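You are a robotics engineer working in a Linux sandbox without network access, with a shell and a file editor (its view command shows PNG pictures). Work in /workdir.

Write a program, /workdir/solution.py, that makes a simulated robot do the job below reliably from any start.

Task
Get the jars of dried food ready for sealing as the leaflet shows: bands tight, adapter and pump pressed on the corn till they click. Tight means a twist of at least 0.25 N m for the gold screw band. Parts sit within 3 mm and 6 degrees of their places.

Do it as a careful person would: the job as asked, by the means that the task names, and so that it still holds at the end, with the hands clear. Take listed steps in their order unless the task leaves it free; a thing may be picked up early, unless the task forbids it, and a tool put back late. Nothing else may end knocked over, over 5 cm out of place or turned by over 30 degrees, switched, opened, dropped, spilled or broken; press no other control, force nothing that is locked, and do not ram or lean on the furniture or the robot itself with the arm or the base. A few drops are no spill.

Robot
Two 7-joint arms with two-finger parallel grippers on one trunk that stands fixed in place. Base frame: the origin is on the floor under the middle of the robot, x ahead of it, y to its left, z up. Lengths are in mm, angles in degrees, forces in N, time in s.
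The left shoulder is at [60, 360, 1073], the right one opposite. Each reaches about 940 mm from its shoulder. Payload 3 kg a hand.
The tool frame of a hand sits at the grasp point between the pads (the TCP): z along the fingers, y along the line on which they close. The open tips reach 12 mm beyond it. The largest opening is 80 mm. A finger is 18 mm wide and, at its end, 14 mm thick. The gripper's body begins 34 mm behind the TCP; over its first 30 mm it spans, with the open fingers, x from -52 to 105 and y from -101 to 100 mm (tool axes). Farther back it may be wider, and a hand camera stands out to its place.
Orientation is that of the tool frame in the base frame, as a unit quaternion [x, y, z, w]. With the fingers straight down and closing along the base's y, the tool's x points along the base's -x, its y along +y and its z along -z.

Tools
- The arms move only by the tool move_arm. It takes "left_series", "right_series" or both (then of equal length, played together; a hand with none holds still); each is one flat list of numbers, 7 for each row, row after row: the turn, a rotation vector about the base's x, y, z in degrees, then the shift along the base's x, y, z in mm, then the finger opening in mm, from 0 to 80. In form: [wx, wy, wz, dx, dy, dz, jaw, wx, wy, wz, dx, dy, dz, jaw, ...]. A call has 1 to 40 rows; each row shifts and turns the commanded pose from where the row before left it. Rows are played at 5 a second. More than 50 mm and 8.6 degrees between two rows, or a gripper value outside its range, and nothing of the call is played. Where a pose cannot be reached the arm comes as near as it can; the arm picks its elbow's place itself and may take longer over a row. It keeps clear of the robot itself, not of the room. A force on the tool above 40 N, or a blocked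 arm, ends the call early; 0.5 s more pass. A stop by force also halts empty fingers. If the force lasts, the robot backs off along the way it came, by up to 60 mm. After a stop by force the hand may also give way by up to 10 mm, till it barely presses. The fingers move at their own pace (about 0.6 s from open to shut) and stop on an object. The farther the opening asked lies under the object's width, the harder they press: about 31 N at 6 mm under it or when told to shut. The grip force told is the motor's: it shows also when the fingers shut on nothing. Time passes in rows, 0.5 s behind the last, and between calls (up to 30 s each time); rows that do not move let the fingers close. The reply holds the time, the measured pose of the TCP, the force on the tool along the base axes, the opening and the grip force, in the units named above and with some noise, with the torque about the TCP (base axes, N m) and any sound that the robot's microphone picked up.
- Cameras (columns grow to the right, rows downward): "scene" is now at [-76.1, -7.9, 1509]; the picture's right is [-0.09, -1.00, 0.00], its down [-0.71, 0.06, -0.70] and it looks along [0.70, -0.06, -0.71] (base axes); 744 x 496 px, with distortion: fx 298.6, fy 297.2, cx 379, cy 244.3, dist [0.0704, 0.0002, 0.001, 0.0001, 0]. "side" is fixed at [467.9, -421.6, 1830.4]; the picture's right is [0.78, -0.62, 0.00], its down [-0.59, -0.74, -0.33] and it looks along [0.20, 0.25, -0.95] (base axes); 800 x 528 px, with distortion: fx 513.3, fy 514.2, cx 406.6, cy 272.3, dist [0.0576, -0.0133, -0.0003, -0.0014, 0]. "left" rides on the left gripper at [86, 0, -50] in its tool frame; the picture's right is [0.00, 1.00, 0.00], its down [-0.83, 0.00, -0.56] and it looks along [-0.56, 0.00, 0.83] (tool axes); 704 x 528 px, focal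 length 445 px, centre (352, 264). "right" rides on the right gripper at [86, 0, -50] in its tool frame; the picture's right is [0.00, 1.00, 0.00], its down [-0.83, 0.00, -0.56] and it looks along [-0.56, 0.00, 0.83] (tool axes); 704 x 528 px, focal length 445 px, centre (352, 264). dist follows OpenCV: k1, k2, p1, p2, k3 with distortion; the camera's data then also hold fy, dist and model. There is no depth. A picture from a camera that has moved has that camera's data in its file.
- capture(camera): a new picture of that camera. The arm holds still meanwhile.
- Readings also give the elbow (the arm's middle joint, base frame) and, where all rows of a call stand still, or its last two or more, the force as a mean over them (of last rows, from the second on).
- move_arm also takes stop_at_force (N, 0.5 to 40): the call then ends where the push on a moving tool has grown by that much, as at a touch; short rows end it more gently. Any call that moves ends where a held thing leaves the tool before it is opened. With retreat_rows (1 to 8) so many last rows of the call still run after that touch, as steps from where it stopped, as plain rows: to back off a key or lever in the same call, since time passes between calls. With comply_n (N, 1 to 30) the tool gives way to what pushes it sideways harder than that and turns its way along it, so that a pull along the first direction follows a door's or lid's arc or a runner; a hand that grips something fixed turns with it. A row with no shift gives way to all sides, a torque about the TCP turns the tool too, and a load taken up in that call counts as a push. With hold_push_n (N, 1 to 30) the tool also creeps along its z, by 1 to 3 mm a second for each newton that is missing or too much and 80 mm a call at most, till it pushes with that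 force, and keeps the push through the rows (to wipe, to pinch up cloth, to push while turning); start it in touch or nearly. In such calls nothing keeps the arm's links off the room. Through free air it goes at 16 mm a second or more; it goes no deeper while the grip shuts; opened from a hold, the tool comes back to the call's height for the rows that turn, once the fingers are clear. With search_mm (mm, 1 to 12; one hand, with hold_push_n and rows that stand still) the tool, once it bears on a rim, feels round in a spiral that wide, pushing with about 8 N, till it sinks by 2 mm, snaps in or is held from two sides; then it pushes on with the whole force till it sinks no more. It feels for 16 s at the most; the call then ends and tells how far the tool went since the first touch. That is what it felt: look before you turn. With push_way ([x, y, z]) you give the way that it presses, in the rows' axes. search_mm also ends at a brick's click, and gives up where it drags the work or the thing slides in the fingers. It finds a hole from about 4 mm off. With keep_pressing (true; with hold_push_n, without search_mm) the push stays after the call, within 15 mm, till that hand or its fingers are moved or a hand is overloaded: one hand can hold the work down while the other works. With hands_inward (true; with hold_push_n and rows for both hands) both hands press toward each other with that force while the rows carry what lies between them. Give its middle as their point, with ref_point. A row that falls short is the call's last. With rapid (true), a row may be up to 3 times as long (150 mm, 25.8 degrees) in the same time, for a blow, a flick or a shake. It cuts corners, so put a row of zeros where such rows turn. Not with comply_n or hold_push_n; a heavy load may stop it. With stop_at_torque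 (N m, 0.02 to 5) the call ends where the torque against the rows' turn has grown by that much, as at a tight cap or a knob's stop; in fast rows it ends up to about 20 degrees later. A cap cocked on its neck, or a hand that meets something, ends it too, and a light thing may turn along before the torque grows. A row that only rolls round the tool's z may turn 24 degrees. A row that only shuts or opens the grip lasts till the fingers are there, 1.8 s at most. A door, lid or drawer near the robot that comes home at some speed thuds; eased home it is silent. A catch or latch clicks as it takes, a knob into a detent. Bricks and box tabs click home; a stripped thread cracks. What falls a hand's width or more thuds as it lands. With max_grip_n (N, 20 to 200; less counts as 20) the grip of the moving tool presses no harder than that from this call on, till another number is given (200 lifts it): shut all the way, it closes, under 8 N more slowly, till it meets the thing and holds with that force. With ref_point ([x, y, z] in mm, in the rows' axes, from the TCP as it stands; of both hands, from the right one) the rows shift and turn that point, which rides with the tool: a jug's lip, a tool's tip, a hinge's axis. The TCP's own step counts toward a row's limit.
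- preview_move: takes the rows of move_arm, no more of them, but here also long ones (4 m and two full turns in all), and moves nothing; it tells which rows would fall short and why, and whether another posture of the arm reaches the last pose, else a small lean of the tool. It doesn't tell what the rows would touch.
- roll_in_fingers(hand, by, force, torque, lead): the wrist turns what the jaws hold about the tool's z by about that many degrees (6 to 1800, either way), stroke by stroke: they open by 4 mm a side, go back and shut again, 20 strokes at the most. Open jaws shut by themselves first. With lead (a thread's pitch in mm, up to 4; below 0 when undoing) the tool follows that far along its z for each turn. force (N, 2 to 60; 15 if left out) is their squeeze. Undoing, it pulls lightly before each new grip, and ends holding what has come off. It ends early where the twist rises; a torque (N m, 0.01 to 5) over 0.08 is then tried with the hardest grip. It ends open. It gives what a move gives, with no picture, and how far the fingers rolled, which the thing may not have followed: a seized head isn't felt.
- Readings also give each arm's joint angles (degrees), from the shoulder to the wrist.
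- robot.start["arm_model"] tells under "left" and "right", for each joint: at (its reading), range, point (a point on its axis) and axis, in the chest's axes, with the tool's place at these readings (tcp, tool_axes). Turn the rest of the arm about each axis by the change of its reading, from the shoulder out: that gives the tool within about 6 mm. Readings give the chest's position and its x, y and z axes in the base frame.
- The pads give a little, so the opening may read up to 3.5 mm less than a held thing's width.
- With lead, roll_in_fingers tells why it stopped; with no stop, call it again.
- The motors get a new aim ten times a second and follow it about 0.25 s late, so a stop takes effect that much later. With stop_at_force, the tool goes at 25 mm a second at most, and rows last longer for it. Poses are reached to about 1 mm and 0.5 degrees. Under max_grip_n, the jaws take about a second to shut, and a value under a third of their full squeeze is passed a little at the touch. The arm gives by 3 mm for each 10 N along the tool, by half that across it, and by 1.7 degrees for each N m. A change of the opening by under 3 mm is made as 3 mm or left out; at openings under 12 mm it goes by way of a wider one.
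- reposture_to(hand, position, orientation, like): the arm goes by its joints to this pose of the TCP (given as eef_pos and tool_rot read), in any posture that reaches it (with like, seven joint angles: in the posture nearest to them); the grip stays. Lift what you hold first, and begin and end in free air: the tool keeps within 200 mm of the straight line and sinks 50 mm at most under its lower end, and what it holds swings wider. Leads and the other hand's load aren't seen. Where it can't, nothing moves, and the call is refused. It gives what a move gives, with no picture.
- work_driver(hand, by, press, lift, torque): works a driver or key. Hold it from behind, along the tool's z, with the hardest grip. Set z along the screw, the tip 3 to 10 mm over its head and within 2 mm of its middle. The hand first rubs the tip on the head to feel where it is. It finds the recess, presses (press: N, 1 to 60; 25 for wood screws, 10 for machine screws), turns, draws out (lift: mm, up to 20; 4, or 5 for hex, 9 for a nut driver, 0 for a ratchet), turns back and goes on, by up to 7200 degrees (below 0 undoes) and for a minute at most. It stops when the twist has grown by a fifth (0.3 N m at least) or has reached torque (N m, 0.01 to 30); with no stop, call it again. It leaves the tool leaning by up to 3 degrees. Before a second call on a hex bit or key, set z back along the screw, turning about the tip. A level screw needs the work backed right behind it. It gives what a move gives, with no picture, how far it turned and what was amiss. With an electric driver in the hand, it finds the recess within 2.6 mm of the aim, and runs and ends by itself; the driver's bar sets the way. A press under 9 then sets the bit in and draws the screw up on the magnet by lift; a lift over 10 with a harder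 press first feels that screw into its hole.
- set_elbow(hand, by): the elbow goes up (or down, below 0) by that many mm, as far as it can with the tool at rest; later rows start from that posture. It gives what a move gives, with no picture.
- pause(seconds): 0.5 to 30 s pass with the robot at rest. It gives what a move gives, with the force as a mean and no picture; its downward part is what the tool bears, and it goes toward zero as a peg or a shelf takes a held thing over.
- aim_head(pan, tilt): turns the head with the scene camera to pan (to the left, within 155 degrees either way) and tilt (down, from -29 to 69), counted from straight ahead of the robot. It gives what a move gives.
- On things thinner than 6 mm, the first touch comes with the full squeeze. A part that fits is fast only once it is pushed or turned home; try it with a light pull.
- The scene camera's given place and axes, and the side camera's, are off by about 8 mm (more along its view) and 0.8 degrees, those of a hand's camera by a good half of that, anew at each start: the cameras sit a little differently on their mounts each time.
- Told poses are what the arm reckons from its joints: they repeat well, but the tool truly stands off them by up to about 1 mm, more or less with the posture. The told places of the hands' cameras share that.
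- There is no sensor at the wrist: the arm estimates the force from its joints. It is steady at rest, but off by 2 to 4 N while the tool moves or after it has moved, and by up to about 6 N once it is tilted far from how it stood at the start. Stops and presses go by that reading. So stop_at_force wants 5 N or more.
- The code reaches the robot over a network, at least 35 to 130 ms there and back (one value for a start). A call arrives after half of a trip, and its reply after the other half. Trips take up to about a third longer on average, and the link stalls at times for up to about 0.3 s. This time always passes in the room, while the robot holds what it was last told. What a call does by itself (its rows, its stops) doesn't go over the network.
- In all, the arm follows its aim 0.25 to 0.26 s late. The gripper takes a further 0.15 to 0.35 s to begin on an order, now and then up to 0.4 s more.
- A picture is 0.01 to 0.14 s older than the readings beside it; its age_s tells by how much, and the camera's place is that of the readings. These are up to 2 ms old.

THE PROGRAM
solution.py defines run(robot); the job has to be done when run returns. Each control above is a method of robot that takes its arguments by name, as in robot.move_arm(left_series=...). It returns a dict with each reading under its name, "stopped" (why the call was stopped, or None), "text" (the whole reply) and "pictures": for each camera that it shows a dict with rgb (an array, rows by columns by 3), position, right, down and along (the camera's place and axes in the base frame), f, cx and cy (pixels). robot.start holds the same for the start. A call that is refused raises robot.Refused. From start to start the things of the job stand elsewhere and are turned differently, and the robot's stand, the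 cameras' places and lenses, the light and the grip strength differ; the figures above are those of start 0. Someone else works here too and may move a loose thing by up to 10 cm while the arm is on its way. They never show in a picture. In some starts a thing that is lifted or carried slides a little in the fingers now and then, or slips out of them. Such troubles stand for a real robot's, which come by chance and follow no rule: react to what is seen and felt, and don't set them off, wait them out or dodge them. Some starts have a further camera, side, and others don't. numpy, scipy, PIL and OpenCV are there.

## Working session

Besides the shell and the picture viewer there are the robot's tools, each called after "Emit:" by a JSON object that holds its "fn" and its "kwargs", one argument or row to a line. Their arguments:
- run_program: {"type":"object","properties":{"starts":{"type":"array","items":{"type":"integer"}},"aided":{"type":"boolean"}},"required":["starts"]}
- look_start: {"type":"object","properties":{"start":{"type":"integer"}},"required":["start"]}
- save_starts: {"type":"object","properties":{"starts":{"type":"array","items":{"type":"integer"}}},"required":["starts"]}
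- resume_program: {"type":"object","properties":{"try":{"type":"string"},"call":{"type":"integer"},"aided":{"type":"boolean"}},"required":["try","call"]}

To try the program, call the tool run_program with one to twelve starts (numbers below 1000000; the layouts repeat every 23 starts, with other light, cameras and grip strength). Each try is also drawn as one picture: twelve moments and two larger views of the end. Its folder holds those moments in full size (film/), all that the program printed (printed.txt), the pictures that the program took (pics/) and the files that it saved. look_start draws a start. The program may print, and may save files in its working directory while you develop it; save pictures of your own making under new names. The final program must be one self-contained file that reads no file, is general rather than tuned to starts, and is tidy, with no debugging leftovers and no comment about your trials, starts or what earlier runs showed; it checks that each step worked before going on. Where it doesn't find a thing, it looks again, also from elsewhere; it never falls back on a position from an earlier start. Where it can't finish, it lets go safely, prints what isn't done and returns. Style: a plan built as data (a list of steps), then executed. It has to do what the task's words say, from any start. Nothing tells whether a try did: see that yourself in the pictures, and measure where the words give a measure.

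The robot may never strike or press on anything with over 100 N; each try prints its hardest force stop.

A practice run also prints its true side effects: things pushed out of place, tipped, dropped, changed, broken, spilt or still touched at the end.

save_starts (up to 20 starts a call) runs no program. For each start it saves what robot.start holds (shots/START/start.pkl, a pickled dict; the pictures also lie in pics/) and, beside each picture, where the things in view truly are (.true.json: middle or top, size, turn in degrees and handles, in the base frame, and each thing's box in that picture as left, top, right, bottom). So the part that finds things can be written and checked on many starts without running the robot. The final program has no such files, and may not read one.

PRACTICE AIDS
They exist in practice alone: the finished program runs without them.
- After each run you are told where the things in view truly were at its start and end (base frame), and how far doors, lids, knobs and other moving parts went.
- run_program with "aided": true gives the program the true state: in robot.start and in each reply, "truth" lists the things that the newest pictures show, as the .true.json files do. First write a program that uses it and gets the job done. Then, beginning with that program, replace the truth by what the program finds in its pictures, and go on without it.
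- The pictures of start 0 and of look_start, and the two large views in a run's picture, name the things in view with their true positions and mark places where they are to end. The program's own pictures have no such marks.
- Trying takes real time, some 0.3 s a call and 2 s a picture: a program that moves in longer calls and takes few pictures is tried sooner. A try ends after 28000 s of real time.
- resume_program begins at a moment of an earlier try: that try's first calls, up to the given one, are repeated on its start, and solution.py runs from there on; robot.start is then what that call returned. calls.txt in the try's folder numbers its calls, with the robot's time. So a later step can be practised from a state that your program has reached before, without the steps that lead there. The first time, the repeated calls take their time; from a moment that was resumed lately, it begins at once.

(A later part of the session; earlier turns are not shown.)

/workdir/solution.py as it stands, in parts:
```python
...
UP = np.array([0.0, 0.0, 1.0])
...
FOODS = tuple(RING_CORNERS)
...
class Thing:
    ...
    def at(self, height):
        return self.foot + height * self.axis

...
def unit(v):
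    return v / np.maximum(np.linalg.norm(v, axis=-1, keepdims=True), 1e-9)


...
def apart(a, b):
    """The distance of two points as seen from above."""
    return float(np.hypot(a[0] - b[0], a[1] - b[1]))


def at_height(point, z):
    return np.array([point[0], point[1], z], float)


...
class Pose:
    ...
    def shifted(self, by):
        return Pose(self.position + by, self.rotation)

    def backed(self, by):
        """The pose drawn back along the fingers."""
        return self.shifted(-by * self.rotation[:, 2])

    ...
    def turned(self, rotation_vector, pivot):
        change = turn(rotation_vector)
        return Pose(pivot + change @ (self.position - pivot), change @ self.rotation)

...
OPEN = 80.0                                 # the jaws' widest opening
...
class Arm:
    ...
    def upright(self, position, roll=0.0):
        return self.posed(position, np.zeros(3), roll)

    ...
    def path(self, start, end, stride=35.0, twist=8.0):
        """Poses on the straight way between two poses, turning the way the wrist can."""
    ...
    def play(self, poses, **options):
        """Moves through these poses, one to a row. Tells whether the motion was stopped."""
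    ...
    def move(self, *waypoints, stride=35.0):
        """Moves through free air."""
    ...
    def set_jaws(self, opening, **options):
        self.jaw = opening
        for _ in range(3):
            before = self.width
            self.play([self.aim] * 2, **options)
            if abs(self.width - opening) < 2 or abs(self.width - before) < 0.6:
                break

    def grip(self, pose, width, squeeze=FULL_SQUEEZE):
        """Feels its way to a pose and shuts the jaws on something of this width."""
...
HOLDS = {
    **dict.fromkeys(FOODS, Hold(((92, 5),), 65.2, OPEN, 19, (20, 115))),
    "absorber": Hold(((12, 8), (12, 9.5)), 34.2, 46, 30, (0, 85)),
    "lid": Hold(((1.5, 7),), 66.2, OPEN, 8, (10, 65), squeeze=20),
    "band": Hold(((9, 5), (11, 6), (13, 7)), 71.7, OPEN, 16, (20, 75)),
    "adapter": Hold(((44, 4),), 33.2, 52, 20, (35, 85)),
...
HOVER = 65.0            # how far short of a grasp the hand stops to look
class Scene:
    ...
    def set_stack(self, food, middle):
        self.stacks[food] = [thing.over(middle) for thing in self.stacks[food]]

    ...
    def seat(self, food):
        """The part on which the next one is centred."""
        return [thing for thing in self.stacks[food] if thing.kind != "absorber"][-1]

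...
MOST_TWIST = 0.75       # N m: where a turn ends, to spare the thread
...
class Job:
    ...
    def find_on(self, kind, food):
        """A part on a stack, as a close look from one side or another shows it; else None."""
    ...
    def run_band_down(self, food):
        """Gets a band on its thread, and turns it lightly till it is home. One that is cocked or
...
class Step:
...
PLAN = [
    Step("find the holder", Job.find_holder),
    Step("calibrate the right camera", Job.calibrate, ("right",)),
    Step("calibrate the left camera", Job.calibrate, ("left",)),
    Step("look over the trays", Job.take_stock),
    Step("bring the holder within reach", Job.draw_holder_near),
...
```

```bash
cd /workdir/dev; cat p4.py
```

```text
# ---------------------------------------------------------------------------------------------
# The job
# ---------------------------------------------------------------------------------------------

TWIST = 0.35            # N m: what counts as tight, with room for the error of the reading
MOST_TWIST = 0.75       # N m: where a turn ends, to spare the thread
BAND_BEYOND = 0.6       # how far past the lid's middle, as the camera sees it, a band is aimed
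PRESS_FITS = ("adapter", "pump")


class Job:
    """The robot at the table: one method for each kind of step."""

    def __init__(self, robot):
        self.left, self.right = self.arms = Arm(robot, "left"), Arm(robot, "right")
        self.scene = Scene()
        self.tray_homes = {}
        self.clicked = set()
        self.vantage = 0    # grows as a step keeps failing: close looks then come from elsewhere

    # -- getting about

    def park(self, arm):
        middle = self.scene.holder.middle[1] if self.scene.holder else -70
        home = arm.upright(np.array([530, middle + 440 * arm.side, TABLE + 300]))
        if np.linalg.norm(arm.pose.position - home.position) < 30:
            return
        if not arm.needs_unrolling():
            arm.travel(home, self.scene.ceiling())
        if arm.needs_unrolling():
            arm.unroll(home, self.scene.ceiling())

    def go(self, arm, goal):
        """Takes an arm to a pose, with the other one out of its way."""
        self.park(self.left if arm is self.right else self.right)
        if abs(arm.joints[2]) > 45 and not arm.load:
            self.park(arm)
        arm.travel(goal, self.scene.ceiling())

    def look_at(self, arm, target, distance):
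        self.go(arm, arm.viewpoint(target, distance))
        return arm.look()

    # -- getting to know the table

    def find_holder(self):
        for x, y in ((720, -60), (650, -220), (650, 120), (850, -60)):
            holder, match = find_holder(self.look_at(self.right, np.array([x, y, TABLE]), 400))
            if match > 0.45:
                self.scene.set_holder(holder)
                return
        raise Trouble("the holder is not to be seen")

    def calibrate(self, name):
        """Finds out how a hand's camera sits, by rolling the hand over a ring."""
        arm = getattr(self, name)
        rings = [ring_of(self.scene.holder, food).at(18.5) for food in FOODS]
        ring = min(rings, key=lambda top: apart(top, arm.shoulder))
        stations = [(ring, 110, roll) for roll in (-120, 0, 120)]
        stations += [(np.mean(rings, axis=0), 200, roll) for roll in (120, 0, -120)]
        views = []
        for station in stations:
            self.go(arm, arm.pointing(*station))
            views.append(arm.look())
        arm.cast = colour_cast([view.picture for view in views])
        mount, holder, count, error = calibrate(views, self.scene.holder)
        if count < 8 or error > 0.8:
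            raise Trouble("the rings do not fit together")
        arm.mount = mount
        self.scene.set_holder(holder)

    def survey(self, arm, thorough):
        """Looks over an arm's half of the table for its tray and the loose parts."""
        scene = self.scene
        middle = scene.holder.middle[1]

        def spot(x, y):
            return np.array([x, middle + arm.side * y, TABLE])

        ahead = bearing(spot(730, 290) - arm.shoulder)
        poses = [watching(spot(730, 290), 400, attitude(ahead + yaw * arm.side, -10))
                 for yaw in (95, 0, -95)]
        spots = [(610, 290)] + thorough * [(600, 100), (820, 100), (820, 360), (600, 400)]
        views = []
        for pose in poses + [arm.viewpoint(spot(x, y), 380) for x, y in spots]:
            self.go(arm, pose)
            views.append(arm.look())
        for view in views:
            view.hide(*(thing.skin() for thing in scene.placed()))

        def half(step, z):
            across = middle + 320 * arm.side + np.arange(-340, 340, step)
            return grid(np.arange(400, 1060, step), across, z)

        def on_this_side(thing):
            return (thing.middle[1] - middle) * arm.side > 0

        tray, match = find_tray(views, half(2, TABLE + TRAY_RIM))
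        if match > 0.45:
            scene.trays = [other for other in scene.trays if not on_this_side(other)] + [tray]
        if not any(map(on_this_side, scene.trays)):
            raise Trouble(f"the {arm.name} tray is not to be seen")
        scene.loose = [thing for thing in scene.loose if not on_this_side(thing)]
        floors = scene.floor(half(5, 0).reshape(-1, 3))
        for thing in filter(on_this_side, find_parts(views, (*HOLDS, "stand"), floors)):
            scene.note(thing)

    def locate_holder(self, arm):
        """Measures the holder's pose anew."""
        scene = self.scene
        middle = scene.holder.middle
        for x, y in ((0, 0), (-70, 60), (40, -60)):
            view = self.look_at(arm, middle + [x, y * arm.side, 0], 380)
            guess = find_holder(view)[0]
            seats = {food: sight(view, scene.seat(food).over(ring_of(guess, food).foot))
                     for food in FOODS}
            seats = {food: seat for food, seat in seats.items() if seat}
            if len(seats) > 2:
                scene.set_holder(holder_under(seats))
                return
        raise Trouble("the holder is not to be seen")

    def census(self):
        held = [arm.load for arm in self.arms if arm.load]
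        return Counter(thing.kind for thing in self.scene.loose + self.scene.placed() + held)

    def take_stock(self):
        """Looks for the loose parts with the hands that are free; harder if some are missing."""
        for thorough in (False, True):
            for arm in self.arms:
                if not arm.load:
                    self.survey(arm, thorough)
            missing = PARTS - self.census()
            if not missing:
                return
        print("Not to be seen: " + ", ".join(missing.elements()))

    def recover(self):
        """After a trouble: lets go of what is not to be carried, and finds everything anew."""
        for arm in self.arms:
            if not arm.load and arm.jaw == 0:
                arm.set_jaws(min(arm.width + 15, OPEN))
        if len(self.scene.trays) == 2:
            self.locate_holder(self.left if self.right.load else self.right)
            self.take_stock()

    def draw_holder_near(self):
        """Pinches the walls of the two nearest rings together and slides the holder, if need be."""
        arm, scene = self.right, self.scene
        shift = plan_pull(scene, *self.arms)
        if np.linalg.norm(shift) < 12:
            return

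        def pinch(first, second):
            return arm.across((first.at(16) + second.at(16)) / 2, second.foot - first.foot)

        rings = sorted((ring_of(scene.holder, food) for food in FOODS), key=lambda r: r.foot[0])[:2]
        arm.jaw = 64
        self.go(arm, pinch(*rings).backed(1.5 * HOVER))
        view = arm.look()
        rings = [sight(view, ring) for ring in rings]
        if not all(rings):
            raise Trouble("the holder is no longer where it was")
        arm.grip(pinch(*rings), 41.5)
        arm.move(arm.aim.shifted(shift), stride=10)
        arm.release(64)
        self.locate_holder(arm)

    # -- fetching

    def take(self, grasp):
        if not grasp.arm:
            raise Trouble("there is no way to take the part")
        arm, hold = grasp.arm, HOLDS[grasp.thing.kind]
        arm.jaw = hold.opening
        self.go(arm, grasp.pose.backed(HOVER + 20 * self.vantage))
        thing, load = sight(arm.look(), grasp.thing), grasp.pose.holding(grasp.thing)
        try:
            if not thing:
                raise Trouble(f"the {load.kind} is not to be seen where it was")
            arm.grip(pose_for(load, thing, grasp.pose.rotation), hold.width, hold.squeeze)
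        except Trouble:
            self.scene.snags.append(fingertips(grasp.pose, hold.opening))
            raise
        arm.load = load
        self.scene.loose = [other for other in self.scene.loose if other is not grasp.thing]
        return arm

    def choose(self, kind, food):
        """A grasp of a part for a stack. If need be, things are first moved to make it possible."""
        scene = self.scene
        for limit in 2 * [AWKWARD] + 5 * [np.inf]:
            things = [thing for thing in scene.loose if thing.kind == kind]
            if not things:
                raise Trouble(f"no {kind} is to be seen")
            grasp = plan_grasp(scene, self.arms, things, scene.place(kind, food))
            if grasp.cost < limit:
                return grasp
            if not self.relay(things[0], food) and not grasp.arm and not self.roll_near(things[0]):
                break
        raise Trouble(f"the {kind} is out of reach")

    def roll_near(self, pump):
        """Rolls a pump that lies too far off a little nearer. A tray that is in the way is drawn
        back first."""
        arm = min(self.arms, key=lambda arm: apart(arm.shoulder, pump.foot))
        if pump.kind != "pump" or pump.axis[2] > 0.3 or arm.slack(arm.upright(pump.middle)) > 0:
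            return False
        way = unit(np.cross(pump.axis, UP))
        way *= np.sign(way @ (arm.shoulder - pump.foot))
        tray = self.scene.tray_near(arm.shoulder)
        in_the_way = tray.distance(pump.middle + 150 * way) < 0 < tray.distance(pump.middle)
        if in_the_way and arm not in self.tray_homes:
            self.tray_homes[arm] = tray.middle
            self.slide_tray(arm, tray.middle - [80, 0, 0])
            return True
        plan = plan_rake(self.scene, arm, pump, way)
        if not plan:
            return False
        hook, arm.jaw = plan
        self.go(arm, hook.shifted(14 * UP))
        arm.feel(5, hook)
        drawn = arm.aim.shifted(RAKE * way)
        arm.feel(15, drawn, drawn.backed(15))
        arm.release(OPEN)
        self.survey(arm, False)
        return True

    def slide_tray(self, arm, goal):
        """Drags the tray on an arm's side to a place, under the fingertips."""
        for _ in range(3):
            middle = self.scene.tray_near(arm.shoulder).middle
            if apart(middle, goal) < 15:
                return
            touch = arm.upright(at_height(middle, TABLE + TRAY + 12))
            arm.jaw = 50
            self.go(arm, touch.backed(25))
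            arm.feel(6, touch.backed(-2))
            arm.push(12, [arm.aim] * 3 + arm.path(arm.aim, arm.aim.shifted(goal - middle), 5))
            arm.release(OPEN)
            self.survey(arm, False)
        raise Trouble("the tray does not slide")

    def return_trays(self):
        for arm, home in self.tray_homes.items():
            self.stand_back()
            self.slide_tray(arm, home)

    def relay(self, thing, food):
        """Moves a part that lies awkwardly to a free spot, or else a part that is in its way."""
        for part in sorted(self.scene.loose, key=lambda part: apart(part.middle, thing.middle)):
            if part.kind in HOLDS and apart(part.middle, thing.middle) < 150:
                grasp, spot = plan_relay(self.scene, self.arms, part, food)
                if grasp.arm:
                    self.take(grasp)
                    self.set_aside(grasp.arm, [spot])
                    return True
        return False

    def fetch(self, kind, food):
        """Gets a part into a hand that can set it on a stack. Returns that hand's plan."""
        if not any(arm.load for arm in self.arms):
            self.take(self.choose(kind, food))
        site = Site(self.scene, self.scene.place(kind, food))
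        plan = cheapest(site.approach(arm, arm.load) for arm in self.arms
                        if arm.load and arm.load.kind == kind)
        if not plan.arm:
            self.stand_back()
            raise Trouble(f"the {kind} could not be seated as it was held")
        return plan

    def set_aside(self, arm, spots):
        """Sets a load down at one of these spots; from a little higher if the fingers need that."""
        for rise in (0, 5, 10):
            plan = cheapest(Site(self.scene, spot.over(spot.foot, rise)).approach(arm, arm.load)
                            for spot in spots)
            if plan.arm:
                self.go(arm, plan.pose.shifted(15 * UP))
                arm.feel(6, plan.pose.shifted(-(2 + rise) * UP))
                self.scene.loose.append(plan.thing.over(plan.thing.foot, -rise))
                arm.release(HOLDS[plan.thing.kind].opening)
                return
        raise Trouble(f"there is no room to set the {arm.load.kind} down")

    def bring(self, kind, food):
        """Brings a part to just over its seat. Returns the arm and the tool's pose at the end."""
        hold = HOLDS[kind]
        plan = self.fetch(kind, food)
        arm = plan.arm
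        aside = max((peeking(plan.pose, kind, by) for by in (60, -60)), key=arm.slack)
        for peek in (peeking(plan.pose, kind), aside):
            self.go(arm, peek)
            view = arm.look()
            arm.find_load(view)
            if sight(view, self.scene.seat(food)):
                break
        self.find_seat(view, food)
        pose = pose_for(arm.load, self.scene.place(kind, food), plan.pose.rotation)
        arm.move(pose.shifted(hold.peek[1] * UP), pose.shifted((hold.entry + 6) * UP), stride=25)
        return arm, pose

    def leave(self, arm, food, opening):
        self.scene.stacks[food].append(self.scene.place(arm.load.kind, food))
        arm.release(opening)

    # -- looking at a stack

    def handier_arm(self, food):
        """The right arm, unless the left one is at the stack and can work on it upright."""
        top = self.scene.place("lid", food).at(HOVER + 25)
        at_ease = self.left.slack(self.left.upright(top)) > 10
        return self.left if at_ease and apart(self.left.pose.position, top) < 60 else self.right

    def look_down(self, arm, food):
        top = self.scene.seat(food).top
        if np.linalg.norm(arm.pose.to_tool(top) - HOVER * UP) > 35 or arm.jaw < 30:
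            arm.jaw = OPEN
            self.go(arm, arm.pointing(top, HOVER + 10, 40 * self.vantage * (-1) ** self.vantage))
        return arm.look()

    def find_seat(self, view, food):
        """Measures where a stack stands. Returns its top part as the picture shows it."""
        seat = sight(view, self.scene.seat(food))
        if not seat:
            raise Trouble(f"the {self.scene.seat(food).kind} is not where it should be")
        self.scene.set_stack(food, seat.middle)
        return seat

    def find_on(self, kind, food):
        """A part on a stack, as a close look from one side or another shows it; else None."""
        arm, place = self.right, self.scene.place(kind, food)

        def shown_in(view):
            if kind == "band":
                return sight_band(view, place)
            return sight(view, place, 13) or sight(view, place, 26)

        part = shown_in(self.look_down(arm, food))
        if part:
            return part
        roll = arm.wrist(arm.aim)[1]
        roll -= np.copysign(120, roll)
        self.go(arm, arm.pointing(self.scene.seat(food).top, HOVER + 10, roll))
        return shown_in(arm.look())

    def is_on(self, kind, food):
        """Whether an earlier attempt has left this part on the stack. Where there seem to be too
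        many or too few of its kind, it may have fallen off or on, and a look decides."""
        stack, surplus = self.scene.stacks[food], self.census()[kind] - PARTS[kind]
        if stack[-1].kind == kind:
            if surplus > 0 and not self.find_on(kind, food):
                stack.pop()
        elif surplus < 0 and kind not in PRESS_FITS and self.find_on(kind, food):
            stack.append(self.scene.place(kind, food))
        return stack[-1].kind == kind

    # -- the leaflet's steps

    def lower(self, kind, food):
        arm, pose = self.bring(kind, food)
        arm.probe(pose.shifted(-3 * UP), 3 + 0.75 * HOLDS[kind].entry, 1.5)
        self.leave(arm, food, OPEN)
        return arm, pose

    def stand_jar(self, food):
        arm = self.right if self.is_on(food, food) else self.lower(food, food)[0]
        self.find_seat(self.look_down(arm, food), food)

    def lay_absorber(self, food):
        """The fingers do not fit into a jar beside an absorber. So they let go of it at the rim,
        and then draw it to the middle under their tips."""
        if not self.is_on("absorber", food):
            arm, pose = self.bring("absorber", food)
            tips = pose.to_base(corners(finger_boxes(arm.width)))[..., 2].min()
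            arm.feel(7, pose.shifted((self.scene.seat(food).at(99)[2] - tips) * UP))
            self.leave(arm, food, arm.width + 4.5)
        arm = self.handier_arm(food)
        for tolerance in (0.9, 0.9, 1.1, 1.4, 1.8, 2.2):
            view = self.look_down(arm, food)
            jar = self.find_seat(view, food)
            absorber = sight(view, self.scene.place("absorber", food), 13)
            if not absorber:
                raise Trouble("the absorber is not to be seen in the jar")
            way = at_height(jar.foot - absorber.foot, 0)
            if np.linalg.norm(way) < tolerance:
                return
            touch = arm.upright(absorber.at(28) + 0.3 * way)
            arm.set_jaws(0)
            arm.move(touch.backed(20))
            arm.feel(5, touch.backed(-3))
            if arm.pose.position[2] < touch.position[2] + 5:
                goal = arm.aim.shifted(way + 0.5 * unit(way))
                arm.push(4, [arm.aim] * 2 + arm.path(arm.aim, goal, 1.5))
            arm.move(arm.aim.backed(40))
        raise Trouble("the absorber does not stay in the middle")

    def lay_lid(self, food):
        """A lid that clings to a pad is stripped off on the jar's rim. One that then lies off the
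        middle is laid on anew."""
        for _ in range(4):
            if self.is_on("lid", food):
                self.lift_lid(food)
            arm, pose = self.lower("lid", food)
            place = self.scene.seat(food)
            lid = sight(arm.look(), place)
            if not lid:
                arm.set_jaws(HOLDS["lid"].width + 7)
                arm.feel(20, pose.shifted(-12 * UP))
                arm.release(OPEN)
                lid = self.find_on("lid", food)
            if lid and apart(lid.foot, place.foot) < 1.8:
                return
        raise Trouble("the lid does not stay in the middle")

    def lift_lid(self, food):
        """Takes a lid off its jar with the very ends of the fingers, clear of the neck."""
        arm, lid = self.right, self.find_on("lid", food)
        if not lid:
            raise Trouble("the lid is not to be seen on the jar")
        line = np.cross(UP, lid.foot - self.scene.seat(food).foot)
        self.take(Grasp(0, arm, lid, arm.across(lid.middle + 9.5 * UP, line)))
        self.scene.stacks[food].pop()

    def set_band(self, food):
        """A band is let go as soon as it is over the lid, so that it drops on the thread without
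        jolting the jar. One that tips in the fingers has caught on the lid with its high side:
        it is eased that way and levelled."""
        arm, pose = self.bring("band", food)
        arm.probe(pose.shifted(10 * UP - BAND_BEYOND * pose.rotation[:, 0]), 2, 0.8)
        for _ in range(4):
            arm.find_load(arm.look())
            band = arm.pose.carrying(arm.load)
            if band.tilt < 3.5:
                self.leave(arm, food, OPEN)
                return
            eased = arm.aim.shifted(UP - 1.2 * unit(at_height(band.axis, 0)))
            level = eased.turned(swing(band.axis, UP), band.middle).shifted(-UP)
            if np.linalg.norm(turn_between(pose.rotation, level.rotation)) > 18:
                break
            arm.feel(8, eased, level)
        raise Trouble("the band catches on the lid")

    def run_band_down(self, food):
        """Gets a band on its thread, and turns it lightly till it is home. One that is cocked or
        rests on the lid is taken off again."""
        scene, turned = self.scene, False
        for _ in range(7):
            if not self.is_on("band", food):
                self.set_band(food)
            band, place = self.find_on("band", food), scene.place("band", food)
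            if not band:
                raise Trouble("the band is not to be seen on the jar")
            rise = band.middle[2] - place.middle[2]
            if band.tilt > min(COCKED) / 3 or rise > 2.5 * THREAD:
                self.take(plan_grasp(scene, [self.right], [band], place))
                scene.stacks[food].pop()
            elif rise > THREAD / 2 or not turned:
                self.twist(place.over(band.middle, rise), 270, 8)
                turned = True
            else:
                scene.set_stack(food, band.middle)
                return
        raise Trouble("the band does not take the thread")

    def screw_band(self, food):
        """For the last of the way the jar is pressed down and braced against its ring, or it
        would turn along too soon."""
        self.run_band_down(food)
        arm, band = self.right, self.scene.seat(food)
        if not any(self.twist(band, 30, 24, brace) > TWIST for brace in (8, 9, 10, 12, 14)):
            raise Trouble("the band does not get tight")
        top = arm.upright(band.at(29))
        arm.set_jaws(56)
        arm.move(top.backed(2 * THREAD))
        arm.feel(8, top.backed(-3))
        proud = arm.pose.position[2] - top.position[2]
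        arm.move(top.backed(HOVER))
        if proud > THREAD / 2:
            self.twist(band, -100, 24, 8)
            raise Trouble("the band jammed before it was home")

    def twist(self, band, angle, force, brace=0):
        """Presses a band down and turns it clockwise. Returns the twist that it took in the end."""
        arm = self.right
        start = arm.upright(band.at(13), angle / 2)
        arm.jaw = OPEN
        arm.move(start.backed(HOVER))
        arm.grip(start, HOLDS["band"].width)
        idle = arm.torque[2]
        strokes = [start] * 7 + [start.turned(-share * angle * UP, start.position)
                                 for share in np.linspace(0, 1, 6 + abs(angle) // 10)]
        inward = unit(at_height(self.scene.holder.middle - band.foot, 0))
        twist = arm.push(force, strokes, brace * inward, stop_at_torque=MOST_TWIST)
        arm.set_jaws(OPEN)
        idle = (idle + arm.torque[2]) / 2
        arm.move(arm.aim.backed(HOVER), stride=20)
        return twist - idle

    def press_on(self, kind, food):
        """A part that has not clicked is let go all the same, for it would lift the jar. The next
        attempt grips it afresh where it sits."""
        if kind not in self.clicked:
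            if self.is_on(kind, food):
                part = self.scene.seat(food)
                arm = self.take(plan_grasp(self.scene, self.arms, [part], part))
                self.scene.stacks[food].pop()
            else:
                arm, pose = self.bring(kind, food)
                arm.probe(pose.shifted((HOLDS[kind].entry - 7) * UP), 3, 1.8)
            arm.heard = ""
            for force in (20, 25, 30, 30):
                arm.push(force)
                if "snap" in arm.heard:
                    self.clicked.add(kind)
                    break
            self.leave(arm, food, HOLDS[kind].opening)
            view = arm.look()
        else:
            view = self.look_down(self.right, food)
        self.find_seat(view, food)
        if kind not in self.clicked:
            raise Trouble(f"the {kind} did not click")

    def stand_back(self):
        """Sets down what a hand still holds, and takes both hands clear."""
        for arm in self.arms:
            if arm.load:
                self.set_aside(arm, free_spots(self.scene, arm.pose.carrying(arm.load)))
            self.park(arm)


@dataclass(frozen=True)
class Step:
    title: str
    action: object
    arguments: tuple = ()


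ATTEMPTS = 8
PLAN = [
    Step("find the holder", Job.find_holder),
    Step("calibrate the right camera", Job.calibrate, ("right",)),
    Step("calibrate the left camera", Job.calibrate, ("left",)),
    Step("look over the trays", Job.take_stock),
    Step("bring the holder within reach", Job.draw_holder_near),
    *[Step(f"stand the {food} in the holder", Job.stand_jar, (food,)) for food in FOODS],
    *[Step(f"lay an absorber on the {food}", Job.lay_absorber, (food,)) for food in FOODS],
    *[Step(f"lay a lid on the {food}", Job.lay_lid, (food,)) for food in FOODS],
    *[Step(f"screw a band on the {food}", Job.screw_band, (food,))
      for food in FOODS if food != "corn"],
    Step("press the adapter on the corn", Job.press_on, ("adapter", "corn")),
    Step("press the pump into the adapter", Job.press_on, ("pump", "corn")),
]
TIDY_UP = [
    Step("push the trays back", Job.return_trays),
    Step("take the hands clear", Job.stand_back),
]


def attempt(job, step, refused):
    """Carries out a step, several times if need be. Tells whether it worked."""
    for number in range(ATTEMPTS):
        job.vantage = number // 2
        try:
            if number:
                job.recover()
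            step.action(job, *step.arguments)
            return True
        except (Trouble, refused) as trouble:
            print(f"{step.title}: {trouble}")
    return False


def run(robot):
    """Follows the plan up to the first step that cannot be done, and tidies up in any case."""
    job = Job(robot)
    undone = list(dropwhile(lambda step: attempt(job, step, robot.Refused), PLAN))
    undone += [step for step in TIDY_UP if not attempt(job, step, robot.Refused)]
    if undone:
        print("Not done: " + "; ".join(step.title for step in undone))
    else:
        print("The jars are ready for sealing.")
```

```bash
cd /workdir/dev; cat tail.py; echo ------; cat x9.py; echo ------; cat mk.py; echo -----; cat x7.py
```

```text
# ======== dev only ========
import json, traceback, time
np.set_printoptions(precision=1,suppress=True,linewidth=200)
LOG=None
def log(*a):
    global LOG
    LOG=LOG or open('log.txt','w'); print(*a,file=LOG,flush=True)
KIND={'gold jar lid':'lid','gold screw band':'band','oxygen absorber':'absorber','teal jar adapter':'adapter',**{'jar of dried '+f:f for f in FOODS}}
class Spy:
    def __init__(s,r):
        s.r=r; s.start=dict(r.start); s.Refused=r.Refused; s.n=0; s.truth=[]; s.looks=open('looks.jsonl','w')
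        if 'left' not in (s.start.get('pictures') or {}) or 'right' not in s.start['pictures']: s.start['pictures']={k:{'rgb':np.full((9,9,3),99,np.uint8)} for k in ('left','right')}
    def __getattr__(s,n):
        def f(**k):
            o=getattr(s.r,n)(**k); s.n+=1; s.last=o
            if n=='capture':
                s.truth=o.get('truth') or []; a={b.name:b for b in JOB.arms}.get(k['camera']); log(f' #{s.n} LOOK {k["camera"]}')
                if a: print(json.dumps(dict(n=s.n,arm=a.name,width=a.width,pose=[a.pose.position.tolist(),a.pose.rotation.tolist()],state=dump(JOB),truth=[{q:t[q] for q in t if q in('name','centre','yaw','size','tilt')} for t in s.truth]),default=lambda x:np.asarray(x).tolist()),file=s.looks,flush=True)
            else:
                h=k.get('hand') or ('left' if 'left_series' in k else 'right'); g=lambda q:np.array(o[h+'_'+q])
                opt={q:v for q,v in k.items() if 'series' not in q and q not in('push_way','position','orientation','like','hand')}
                extra=[l for l in o['text'].splitlines() if 'heard' in l or 'search' in l or 'felt' in l]
                log(f' #{s.n} {o["clock"]:.0f}s {h[0]} {n[:4]}{len(k.get(h+"_series",[]))//7}',*[f'{q}={v}' for q,v in opt.items()],g('eef_pos'),'F',g('contact_force').round().astype(int),'Tz %.2f w %.1f'%(g('wrist_torque')[2],g('gripper_width')),'j3 %d ey %d'%(g('joint angles')[2],g('elbow')[1]),(o['stopped'] or '').replace('stopped in ','').replace(' hand)',')').replace('the force on the tool changed by as much','TOUCH')[:46],*extra)
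            return o
        return f
def T2(t): return t and [t.kind,t.foot.tolist(),t.axis.tolist()]
def S2(s): return s and [s.middle.tolist(),float(s.yaw),list(map(float,s.half))]
def dump(job):
    sc=job.scene
    return dict(holder=S2(sc.holder),trays=[S2(t) for t in sc.trays],loose=[T2(t) for t in sc.loose],lid_stands=[T2(t) for t in sc.lid_stands],stacks={f:[T2(t) for t in s] for f,s in sc.stacks.items()},arms={a.name:dict(mount=a.mount.tolist(),cast=a.cast.tolist(),jaw=float(a.jaw),load=T2(a.load)) for a in job.arms})
def restore(job,d):
    T=lambda t: t and Thing(t[0],np.array(t[1]),np.array(t[2])); S=lambda s: s and Slab(np.array(s[0]),s[1],tuple(s[2])); sc=job.scene
    sc.holder=S(d['holder']); sc.trays=[S(t) for t in d['trays']]; sc.loose=[T(t) for t in d['loose']]; sc.lid_stands=[T(t) for t in d.get('lid_stands',[])]
    if 'stacks' in d: sc.stacks={f:[T(t) for t in s] for f,s in d['stacks'].items()}
    elif sc.holder:
        sc.set_holder(sc.holder)
        for f in FOODS: sc.stacks[f]+=[sc.place(k,f) for k in d['done'][f]]
    for a in job.arms:
        e=d['arms'][a.name]; a.mount=np.array(e['mount']); a.cast=np.array(e['cast'],np.float32); a.jaw=e['jaw']; a.load=T(e['load'])
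def err(t):
    c=[np.array(q['centre']) for q in SPY.truth if KIND.get(q['name'],'pump' if 'pump' in q['name'] else '')==t.kind]
    if not c: return ''
    e=min((t.middle-q for q in c),key=np.linalg.norm)
    return f'err {e}' if np.linalg.norm(e)<25 else ''
def show(t): return t and f'{t.kind} {t.middle} tilt {np.linalg.norm(swing(UP,t.axis)):.1f}@{bearing(t.axis):.0f} e{t.edges:.2f} c{t.colour:.2f} {err(t)}'
def hook(owner,name,after):
    f=owner[name] if isinstance(owner,dict) else getattr(owner,name)
    def g(*a,**k):
        o=f(*a,**k); after(o,*a,**k); return o
    owner.__setitem__(name,g) if isinstance(owner,dict) else setattr(owner,name,g)
G=globals()
hook(Job,'survey',lambda o,j,a,t: log('   survey',a.name,t,' '.join(f'{t.kind[:4]}{t.edges:.1f}'+(f'{t.middle}@{bearing(t.axis):.0f}' if t.kind=='pump' else '') for t in j.scene.loose if (t.middle[1]-j.scene.holder.middle[1])*a.side>0)))
hook(Job,'twist',lambda o,j,*a: log('   twist',('b',*a[1:]),'%.2f'%o))
hook(Trouble,'__init__',lambda o,s,m: log('   !! TROUBLE',m))
hook(G,'sight_band',lambda o,*a: log('   band',show(o)))
hook(G,'sight',lambda o,v,t,*a,**k: a==(7,) or log('   sight',show(o) or f'NONE {t.kind} {t.middle}',o and f'moved {o.middle-t.middle}'))
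hook(G,'find_tray',lambda o,*a: log('   tray',o[0].middle,o[0].yaw,round(o[1],2)))
hook(G,'plan_pull',lambda o,*a: log('   pull',o))
hook(G,'find_holder',lambda o,*a: log('   holder',o[0].middle,o[0].yaw,round(o[1],2)))
hook(G,'holder_under',lambda o,r: log('   holder_under',o.middle,round(o.yaw,1),len(r)))
hook(G,'calibrate',lambda o,*a: log('   cal',np.round(o[0],2).tolist(),o[1].middle,round(o[1].yaw,1),o[2],round(o[3],2)))
hook(G,'plan_grasp',lambda o,s,a,t,p: log('   grasp %.0f'%o.cost,o.arm and (o.arm.name,o.thing.middle,'lean %.0f roll %.0f'%(lean_of(o.pose),o.arm.wrist(o.pose)[1]))))
hook(Arm,'find_load',lambda o,a,v: log('   load',a.load.at(HOLDS[a.load.kind].grips[0][0]),'pitch %.1f'%np.degrees(np.arctan2(a.load.axis[0],-a.load.axis[2])),show(a.pose.carrying(a.load))))
_attempt=attempt
def attempt(job,step,refused):
    global JOB
    JOB=job
    if RESUME and step is PLAN[0]: restore(job,RESUME['state'])
    log(f'== {step.title} (call {SPY.n})'); print(json.dumps(dict(call=SPY.n,title=step.title,state=dump(job))),file=open('steps.jsonl','a'))
    try: ok=_attempt(job,step,refused)
    except Exception: print(traceback.format_exc()[-900:]); return False
    return ok
_run=run
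def run(robot):
    global SPY
    SPY=Spy(robot)
    if RESUME: SPY.n=RESUME['call']; del PLAN[:[s.title for s in PLAN].index(RESUME['title'])]
    if STOP: del PLAN[[STOP in s.title for s in PLAN].index(True):]
    _run(SPY)
------

ATTEMPTS=2
def note(food):
    T=SPY.r.capture(camera='right').get('truth') or []
    j=[t for t in T if t['name'].endswith('dried '+food)][0]
    o={t['name'].split()[-1][:3]:np.subtract(t['centre'],j['centre']) for t in T if t is not j and apart(t['centre'],j['centre'])<35}
    return complex(*o['abs'][:2]),o.get('lid')
def experiment(job):
    food='corn'; probe=Arm.probe; S={'e':None,'n':0}; rng=np.random.default_rng()
    def pr(a,goal,*r):
        S['n']+=1
        if S['e'] is not None: goal=goal.shifted(S['e']); S['e']=None
        probe(a,goal,*r)
    Arm.probe=pr; last=note(food)[0]
    for d in (3,5,5,6,8,15):
        S['e']=d*heading(rng.uniform(0,360)); S['n']=0; log('TRIAL',d)
        try: job.lay_lid(food); t=''
        except Trouble as e: t=str(e)
        b,lid=note(food); print(d,'n%d'%S['n'],t,'lid',None if lid is None else '%.0f'%np.hypot(*lid[:2]),'a%.0f'%abs(b-last),end=' | '); last=b
    Arm.probe=probe
def traced(job):
    play=Arm.play; S={'l':note('corn')[0]}
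    def pl(a,poses,**k):
        r=play(a,poses,**k)
        if apart(a.pose.position,job.scene.seat('corn').foot)<10:
            b=note('corn')[0]; print('%s%.0f:%.0f'%('P' if 'hold_push_n' in k else 'z',a.pose.position[2],abs(b-S['l'])),end=' '); S['l']=b
        return r
    Arm.play=pl; job.press_on('adapter','corn'); Arm.play=play
PLAN[5:]=[s for s in PLAN[5:13] if 'corn' in s.title]+[Step('lay a lid on the corn',experiment),Step('press the adapter',traced)]
------
import sys,json,argparse
a=argparse.ArgumentParser(); a.add_argument('run',nargs='?'); a.add_argument('title',nargs='?'); a.add_argument('--stop'); a.add_argument('--extra'); a.add_argument('--final',action='store_true'); a=a.parse_args()
D='/workdir/dev/'; s=''.join(open(D+f'p{i}.py').read() for i in (1,2,3,4))
if not a.final:
    r=a.run and [d for d in map(json.loads,open(f'/workdir/runs/{a.run}/steps.jsonl')) if a.title in d['title']][0]
    if r: print('resume at call',r['call'],r['title'])
    s+=open(D+'tail.py').read()+f'\nRESUME={r!r}\nSTOP={a.stop!r}\n'+(open(D+a.extra).read() if a.extra else '')
compile(s,'s','exec'); open('/workdir/solution.py','w').write(s)
-----

ATTEMPTS=2
def note(food):
    T=SPY.r.capture(camera='right').get('truth') or []
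    j=[t for t in T if t['name'].endswith('dried '+food)][0]
    o={t['name'].split()[-1][:3]:t for t in T if t is not j and apart(t['centre'],j['centre'])<20}
    return complex(*np.subtract(o['abs']['centre'],j['centre'])[:2])*np.exp(-1j*np.radians(j['yaw'])),o.get('ban')
def experiment(job):
    food='beets'; arm,pose=job.bring('band',food); last=note(food)[0]; R={0:[],8:[]}
    for k in range(30):
        d=(0,8)[k%2]; aim=pose.shifted(0.5*heading(100*k)).turned(0.8*heading(77*k),pose.position)
        try: n=SPY.n; arm.probe(aim.shifted(d*UP),9.6 if d==0 else 3,0.8); n=(SPY.n-n+1)//2
        except Trouble: R[d].append('fail'); arm.move(pose.shifted(21*UP)); last=note(food)[0]; continue
        a=note(food)[0]; arm.set_jaws(OPEN); b,band=note(food)
        arm.move(pose.shifted(4.5*UP)); arm.set_jaws(0); c=note(food)[0]
        back=arm.aim.turned(24*UP,job.scene.seat(food).foot); arm.move(back.shifted(UP)); arm.feel(12,back.shifted(17*UP)); e=note(food)[0]
        R[d].append('n%d:%.0f%.0f%.0f%.0f'%(n,abs(a-last),abs(b-a),abs(c-b),abs(e-c))+('z%d'%band['centre'][2] if band and band['centre'][2]!=856 else '')); last=e
        arm.move(pose.shifted(21*UP))
    for d in R: print(d,*R[d])
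PLAN[5:]=[s for s in PLAN[5:17] if 'beets' in s.title]+[Step('screw a band on the beets',experiment)]
```

```bash
cd /workdir/dev; sed -n 1,140p p3.py; grep -n "SHAPES\|PROFILE" p1.py | head; sed -n 1,110p p1.py
```

```text
# ---------------------------------------------------------------------------------------------
# What is on the table, and how to take it
# ---------------------------------------------------------------------------------------------

@dataclass(frozen=True)
class Hold:
    """How a part is held and brought to its seat."""
    grips: tuple        # where on its axis the pads bear, and how far beyond the TCP: best first
    width: float        # what the jaws read on it
    opening: float      # of the jaws round it
    entry: float        # how far over its place it may first touch
    peek: tuple         # how far beyond and over its place the camera sees past it to the seat
    pitches: tuple = (0, -10, 10, -20, 20, -30, -40)
    squeeze: float = FULL_SQUEEZE


HOLDS = {
    **dict.fromkeys(FOODS, Hold(((92, 5),), 65.2, OPEN, 19, (20, 115))),
    "absorber": Hold(((12, 8), (12, 9.5)), 34.2, 46, 30, (0, 85)),
    "lid": Hold(((1.5, 7),), 66.2, OPEN, 8, (10, 65), squeeze=20),
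    "band": Hold(((9, 5), (11, 6), (13, 7)), 71.7, OPEN, 16, (20, 75)),
    "adapter": Hold(((44, 4),), 33.2, 52, 20, (35, 85)),
    "pump": Hold((*product((80, 88, 60, 30), (3, 8)), (70, 9.5)), 39.3, 50, 10, (0, 22),
                 (45, 35, 55, 25, 75, -75, 90, -90, 105, -105, 120, -120)),
}
AWKWARD = 250.0         # from this cost on, a grasp is worth avoiding
RAKE = 30.0             # how far the pump is drawn nearer at a time
HOVER = 65.0            # how far short of a grasp the hand stops to look


class Scene:
    """What is known of the table. A stack is a ring of the holder and all that stands in it."""

    def __init__(self):
        self.holder = None
        self.trays = []
        self.loose = []
        self.lid_stands = []
        self.snags = []     # where the fingertips were bound when a grasp failed
        self.stacks = {food: [Thing(food + " ring", (TABLE + BOARD) * UP)] for food in FOODS}

    def set_holder(self, holder):
        self.holder = holder
        for food in FOODS:
            self.set_stack(food, ring_of(holder, food).foot)

    def set_stack(self, food, middle):
        self.stacks[food] = [thing.over(middle) for thing in self.stacks[food]]

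    def place(self, kind, food):
        """A part where it is to end."""
        return Thing(kind, self.stacks[food][0].at(LEVELS[kind]))

    def seat(self, food):
        """The part on which the next one is centred."""
        return [thing for thing in self.stacks[food] if thing.kind != "absorber"][-1]

    def placed(self):
        return sum(self.stacks.values(), [])

    def tray_near(self, point):
        return min(self.trays, key=lambda tray: apart(tray.middle, point))

    def note(self, thing):
        """Takes in a part that a look over the trays has shown. The stand of a lid is hidden
        under it at first, and looks like an absorber once it is bare."""
        floor = self.floor(thing.foot)
        on_stand = any(apart(thing.foot, stand.foot) < 12 for stand in self.lid_stands)
        if thing.kind == "lid" and not on_stand and thing.foot[2] > floor[2] + LID_STAND / 2:
            self.lid_stands.append(Thing("lid stand", floor))
        if not (thing.kind == "absorber" and on_stand or any(map(thing.overlaps, self.placed()))):
            self.loose.append(thing)

    def ceiling(self):
        """A height at which nothing is in the way."""
        if not self.trays:
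            return TABLE + 135
        return max(thing.skin()[:, 2].max() for thing in self.loose + self.placed()) + 15

    def floor(self, points):
        """These points, set down on the table, a tray or the holder's board."""
        points = np.array(points, float)
        points[..., 2] = TABLE
        for slab, level in [(tray, TRAY) for tray in self.trays] + [(self.holder, BOARD)]:
            points[..., 2] = np.where(slab.distance(points) < 0, TABLE + level, points[..., 2])
        return points

    def obstacles(self, thing):
        """Points on all that stands round a thing."""
        others = [other for other in self.loose + self.lid_stands + self.placed()
                  if not other.overlaps(thing)]
        return np.concatenate([other.skin() for other in others + self.trays + [self.holder]]
                              + [tray.skin(7) for tray in self.trays])


@dataclass(frozen=True, eq=False)
class Grasp:
    """A way to take a thing or to set it down."""
    cost: float
    arm: Arm = None
    thing: Thing = None
    pose: Pose = None


NO_GRASP = Grasp(np.inf)


def cheapest(grasps):
    return min(grasps, key=lambda grasp: grasp.cost, default=NO_GRASP)


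def load_for(kind, pitch, height, depth):
    """A part in the tool's frame, as it is meant to sit between the jaws."""
    axis = UP @ attitude(0, pitch)
    return Thing(kind, depth * UP - height * axis, axis)


def pose_for(load, thing, rotation):
    """The tool's pose, near to the given orientation, that makes the load lie as the thing does."""
    rotation = turn(swing(rotation @ load.axis, thing.axis)) @ rotation
    return Pose(thing.foot - rotation @ load.foot, rotation)


def peeking(pose, kind, aside=0.0):
    """From where the camera sees a seat, given the tool's pose with the part on that seat."""
    beyond, over = HOLDS[kind].peek
    return pose.shifted(at_height(pose.rotation @ [abs(aside) - beyond, aside, 0], over))


class Site:
    """A thing, or the place for one, with what stands round it."""

    def __init__(self, scene, thing):
        self.thing = thing
        self.floor = scene.floor(thing.middle)[2]
        self.is_seat = scene.holder.distance(thing.middle) < 0
        self.leftward = thing.middle[1] - scene.holder.middle[1]
        self.snags = np.reshape(scene.snags, (-1, 1, 3))
91:SHAPES = {
132:        return SHAPES[self.kind]
535:    shape = SHAPES[kind]
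545:    shape = SHAPES[kind]
590:    maps = {food: colour_match(view, SHAPES[food + " ring"], feet, UP).astype(np.float32)
"""Gets four jars of dried food ready for sealing, in the order of the leaflet.

Lengths are in mm, angles in degrees and forces in N, all in the robot's base frame.
"""
from collections import Counter
from contextlib import suppress
from dataclasses import dataclass, field, replace
from itertools import dropwhile, product

import cv2
import numpy as np
from scipy.optimize import least_squares
from scipy.spatial.transform import Rotation

UP = np.array([0.0, 0.0, 1.0])
FLAT = np.eye(3)[:2]

# ---------------------------------------------------------------------------------------------
# The parts
# ---------------------------------------------------------------------------------------------

TABLE = 740.0           # height of the table's top
TRAY = 4.4              # a tray's floor over the table
TRAY_RIM = 11.0
TRAY_HALF = (166.0, 155.0)
LID_STAND = 12.0        # a lid's stand over the tray
PUMP_STAND = 4.0        # the foot of the upright pump over the tray, in its stand or beside it
BOARD = 19.0            # the holder's board over the table
THREAD = 4.8            # how far a band goes down as it is screwed on
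COCKED = (18.0, 21.5)   # the tilts of a band that hangs on the lid's edge
RING_PITCH = 114.6
RING_CORNERS = {"peas": (-1, 1), "corn": (-1, -1), "carrots": (1, 1), "beets": (1, -1)}
FOODS = tuple(RING_CORNERS)
PARTS = Counter(FOODS, absorber=4, lid=4, band=3, adapter=1, pump=1)

# How high each part's foot ends over the board.
LEVELS = {**dict.fromkeys(FOODS, 0.0), "absorber": 68.0, "lid": 96.7, "band": 84.0,
          "adapter": 80.2, "pump": 121.2}

# Colour classes: ranges of hue and saturation in the plane (log R/G, log B/G).
COLOURS = {
    "wood": (-62, -44, 0.27, 0.66),
    "gold": (-105, -63, 0.20, 1.30),
    "teal": (152, 200, 0.16, 0.50),
    "peas": (-128, -93, 0.35, 2.00),
    "corn": (-92, -64, 0.40, 2.00),
    "carrots": (-50, -15, 0.35, 2.00),
    "beets": (-5, 45, 0.15, 2.00),
    "peas ring": (-140, -108, 0.45, 2.00),
    "corn ring": (-104, -69, 0.50, 3.00),
    "carrots ring": (-62, -35, 0.60, 3.00),
    "beets ring": (22, 60, 0.40, 2.00),
}
WOOD_CHROMA = np.array([0.26, -0.36], np.float32)
SEEN = 0.62             # how well a thing's edges have to match a picture


@dataclass(frozen=True)
class Shape:
    """A round part, as circles (radius, height, ...) about its axis.

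    A slope is that of the surface's normal: 90 along the axis, 0 straight out.
    """
    hull: tuple         # (radius, height): their convex hull is the outline
    rims: tuple         # (radius, height, slope): edges on the surface
    patches: tuple      # (radius, height, slope, colour): what it looks like
    beside: tuple       # (radius, height, colour): where that colour has to end
    height: float
    crisp: float        # the share of its edges that a good picture shows

    @property
    def radius(self):
        return max(radius for radius, _ in self.hull)


def jar_shape(food):
    return Shape(hull=((36.6, 5), (36.6, 71), (34.8, 80), (34.2, 91), (32.3, 97.3)),
                 rims=((32.3, 97.3, 90), (29.6, 98, 90), (30.5, 64, 90),
                       (36.8, 25, 0), (36.8, 50, 0)),
                 patches=tuple((r, 66, 90, c) for r in (8, 17, 25) for c in (food, "grainy")),
                 beside=((48, 66, food), (52, 66, "grainy")), height=98, crisp=0.7)


def ring_shape(food):
    colour = food + " ring"
    return Shape(hull=((43.7, 0), (43.7, 18.5)), rims=((43.7, 18.5, 90),),
                 patches=((41.5, 18.5, 90, colour),),
                 beside=((57, 10, colour),), height=18.5, crisp=0.9)


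SHAPES = {
    "absorber": Shape(hull=((18, 1.5), (18, 14.5), (16.6, 16)),
                      rims=((18, 5, 0), (18, 11, 0)),
                      patches=((5, 16, 90, "bright"), (13, 16, 90, "bright")),
                      beside=((23, 9, "bright"),), height=16, crisp=0.85),
    "lid": Shape(hull=((33.9, 0.8), (33.5, 3)), rims=((29.6, 3, 90), (26.6, 1.8, 90)),
                 patches=tuple((r, 3, 90, "gold") for r in (6, 15, 24, 31)),
                 beside=((41, 3, "gold"),), height=3, crisp=0.9),
    "band": Shape(hull=((36.2, 0.5), (36, 14.5), (34.8, 17)), rims=((28.5, 17, 90),),
                  patches=((32, 17, 90, "gold"),),
                  beside=((8, 9, "gold"), (48, 9, "gold")), height=17, crisp=0.95),
    "adapter": Shape(hull=((42.8, 1), (42.7, 18), (39.7, 25)),
                     rims=((5.5, 49.5, 90), (16.15, 51, 90)),
                     patches=((11, 51, 90, "teal"), (26, 30, 90, "teal"), (36, 26, 90, "teal")),
                     beside=((56, 14, "teal"),), height=51, crisp=0.85),
    "stand": Shape(hull=((26.6, 0), (26.6, 19)), rims=((17.2, 19, 90), (26.6, 19, 90)),
                   patches=((22, 19, 90, "teal"),),
                   beside=((38, 10, "teal"),), height=19, crisp=0.85),
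    "lid stand": Shape(hull=((18, 0), (18, LID_STAND)), rims=(), patches=(), beside=(),
                       height=LID_STAND, crisp=1),
```

```bash
cd /workdir/dev; cat > x10.py <<'EOF'

ATTEMPTS=4
OUT=open('exp.jsonl','w')
def note(food):
    T=SPY.r.capture(camera='right').get('truth') or []
    j=[t for t in T if t['name'].endswith('dried '+food)]
    if not j: return None
    j=j[0]; o=[t for t in T if 'absorber' in t['name'] and apart(t['centre'],j['centre'])<35]
    return dict(jar=j['centre'],yaw=j.get('yaw'),tilt=j.get('tilt'),ab=o[0]['centre'] if o else None,aby=o[0].get('yaw') if o else None)
def cycle(job,food,angle,force,brace,up,osh,bsh):
    arm=job.right; band=job.scene.seat(food); R=dict(food=food,angle=angle,force=force,brace=brace,up=up,osh=osh,bsh=bsh,ph=[])
    def rec(look=True):
        o=SPY.last; R['ph'].append(dict(F=o['right_contact_force'],T=o['right_wrist_torque'],p=o['right_eef_pos'],q=o['right_tool_rot'],t=note(food) if look else None))
    start=arm.upright(band.at(13),angle/2); arm.jaw=OPEN
    arm.move(start.backed(HOVER)); rec()
    arm.grip(start,HOLDS['band'].width); rec()
    strokes=[start]*7+[start.turned(-s*angle*UP,start.position) for s in np.linspace(0,1,6+abs(angle)//10)]
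    br=brace*unit(at_height(job.scene.holder.middle-band.foot,0)); out=0.11*force*unit(at_height(arm.aim.position-arm.shoulder,0))
    R.update(inward=unit(at_height(job.scene.holder.middle-band.foot,0)),out=unit(out))
    poses=[p.shifted(br*np.clip(r/6-.5,0,1)-out*min(1,r/3)) for r,p in enumerate(strokes,1)]
    R['stopped']=arm.play(poses,hold_push_n=force,push_way=[0,0,-1],stop_at_torque=MOST_TWIST); rec()
    if not R['stopped']:
        arm.play(arm.path(arm.aim,arm.aim.shifted(up*force*UP+osh*out-bsh*br),3))
    rec()
    arm.set_jaws(OPEN); rec()
    arm.move(arm.aim.backed(HOVER),stride=20)
    print(json.dumps(R,default=lambda x:np.asarray(x).tolist()),file=OUT,flush=True)
    b=job.find_on('band',food)
    if b: job.scene.set_stack(food,b.middle)
def experiment(job,food):
    job.run_band_down(food); rng=np.random.default_rng()
    for k in range(16):
        if k%4==0: cycle(job,food,30,24,8,.5,.85,.85)
        elif k%4==3: cycle(job,food,120,8,0,*((.5,.85,0) if k%8==3 else (0,0,0)))
        else:
            up=(0,0,.25)[k%4]; cycle(job,food,30,24,8,up,up+rng.uniform(-.4,.4),rng.uniform(.6,1.0))
PLAN[9:]=[s for s in PLAN[9:17] if 'corn' not in s.title]+[Step('screw a band on the '+f,experiment,(f,)) for f in FOODS if f!='corn']
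EOF
python mk.py --extra x10.py
```

```text
(no output)
```

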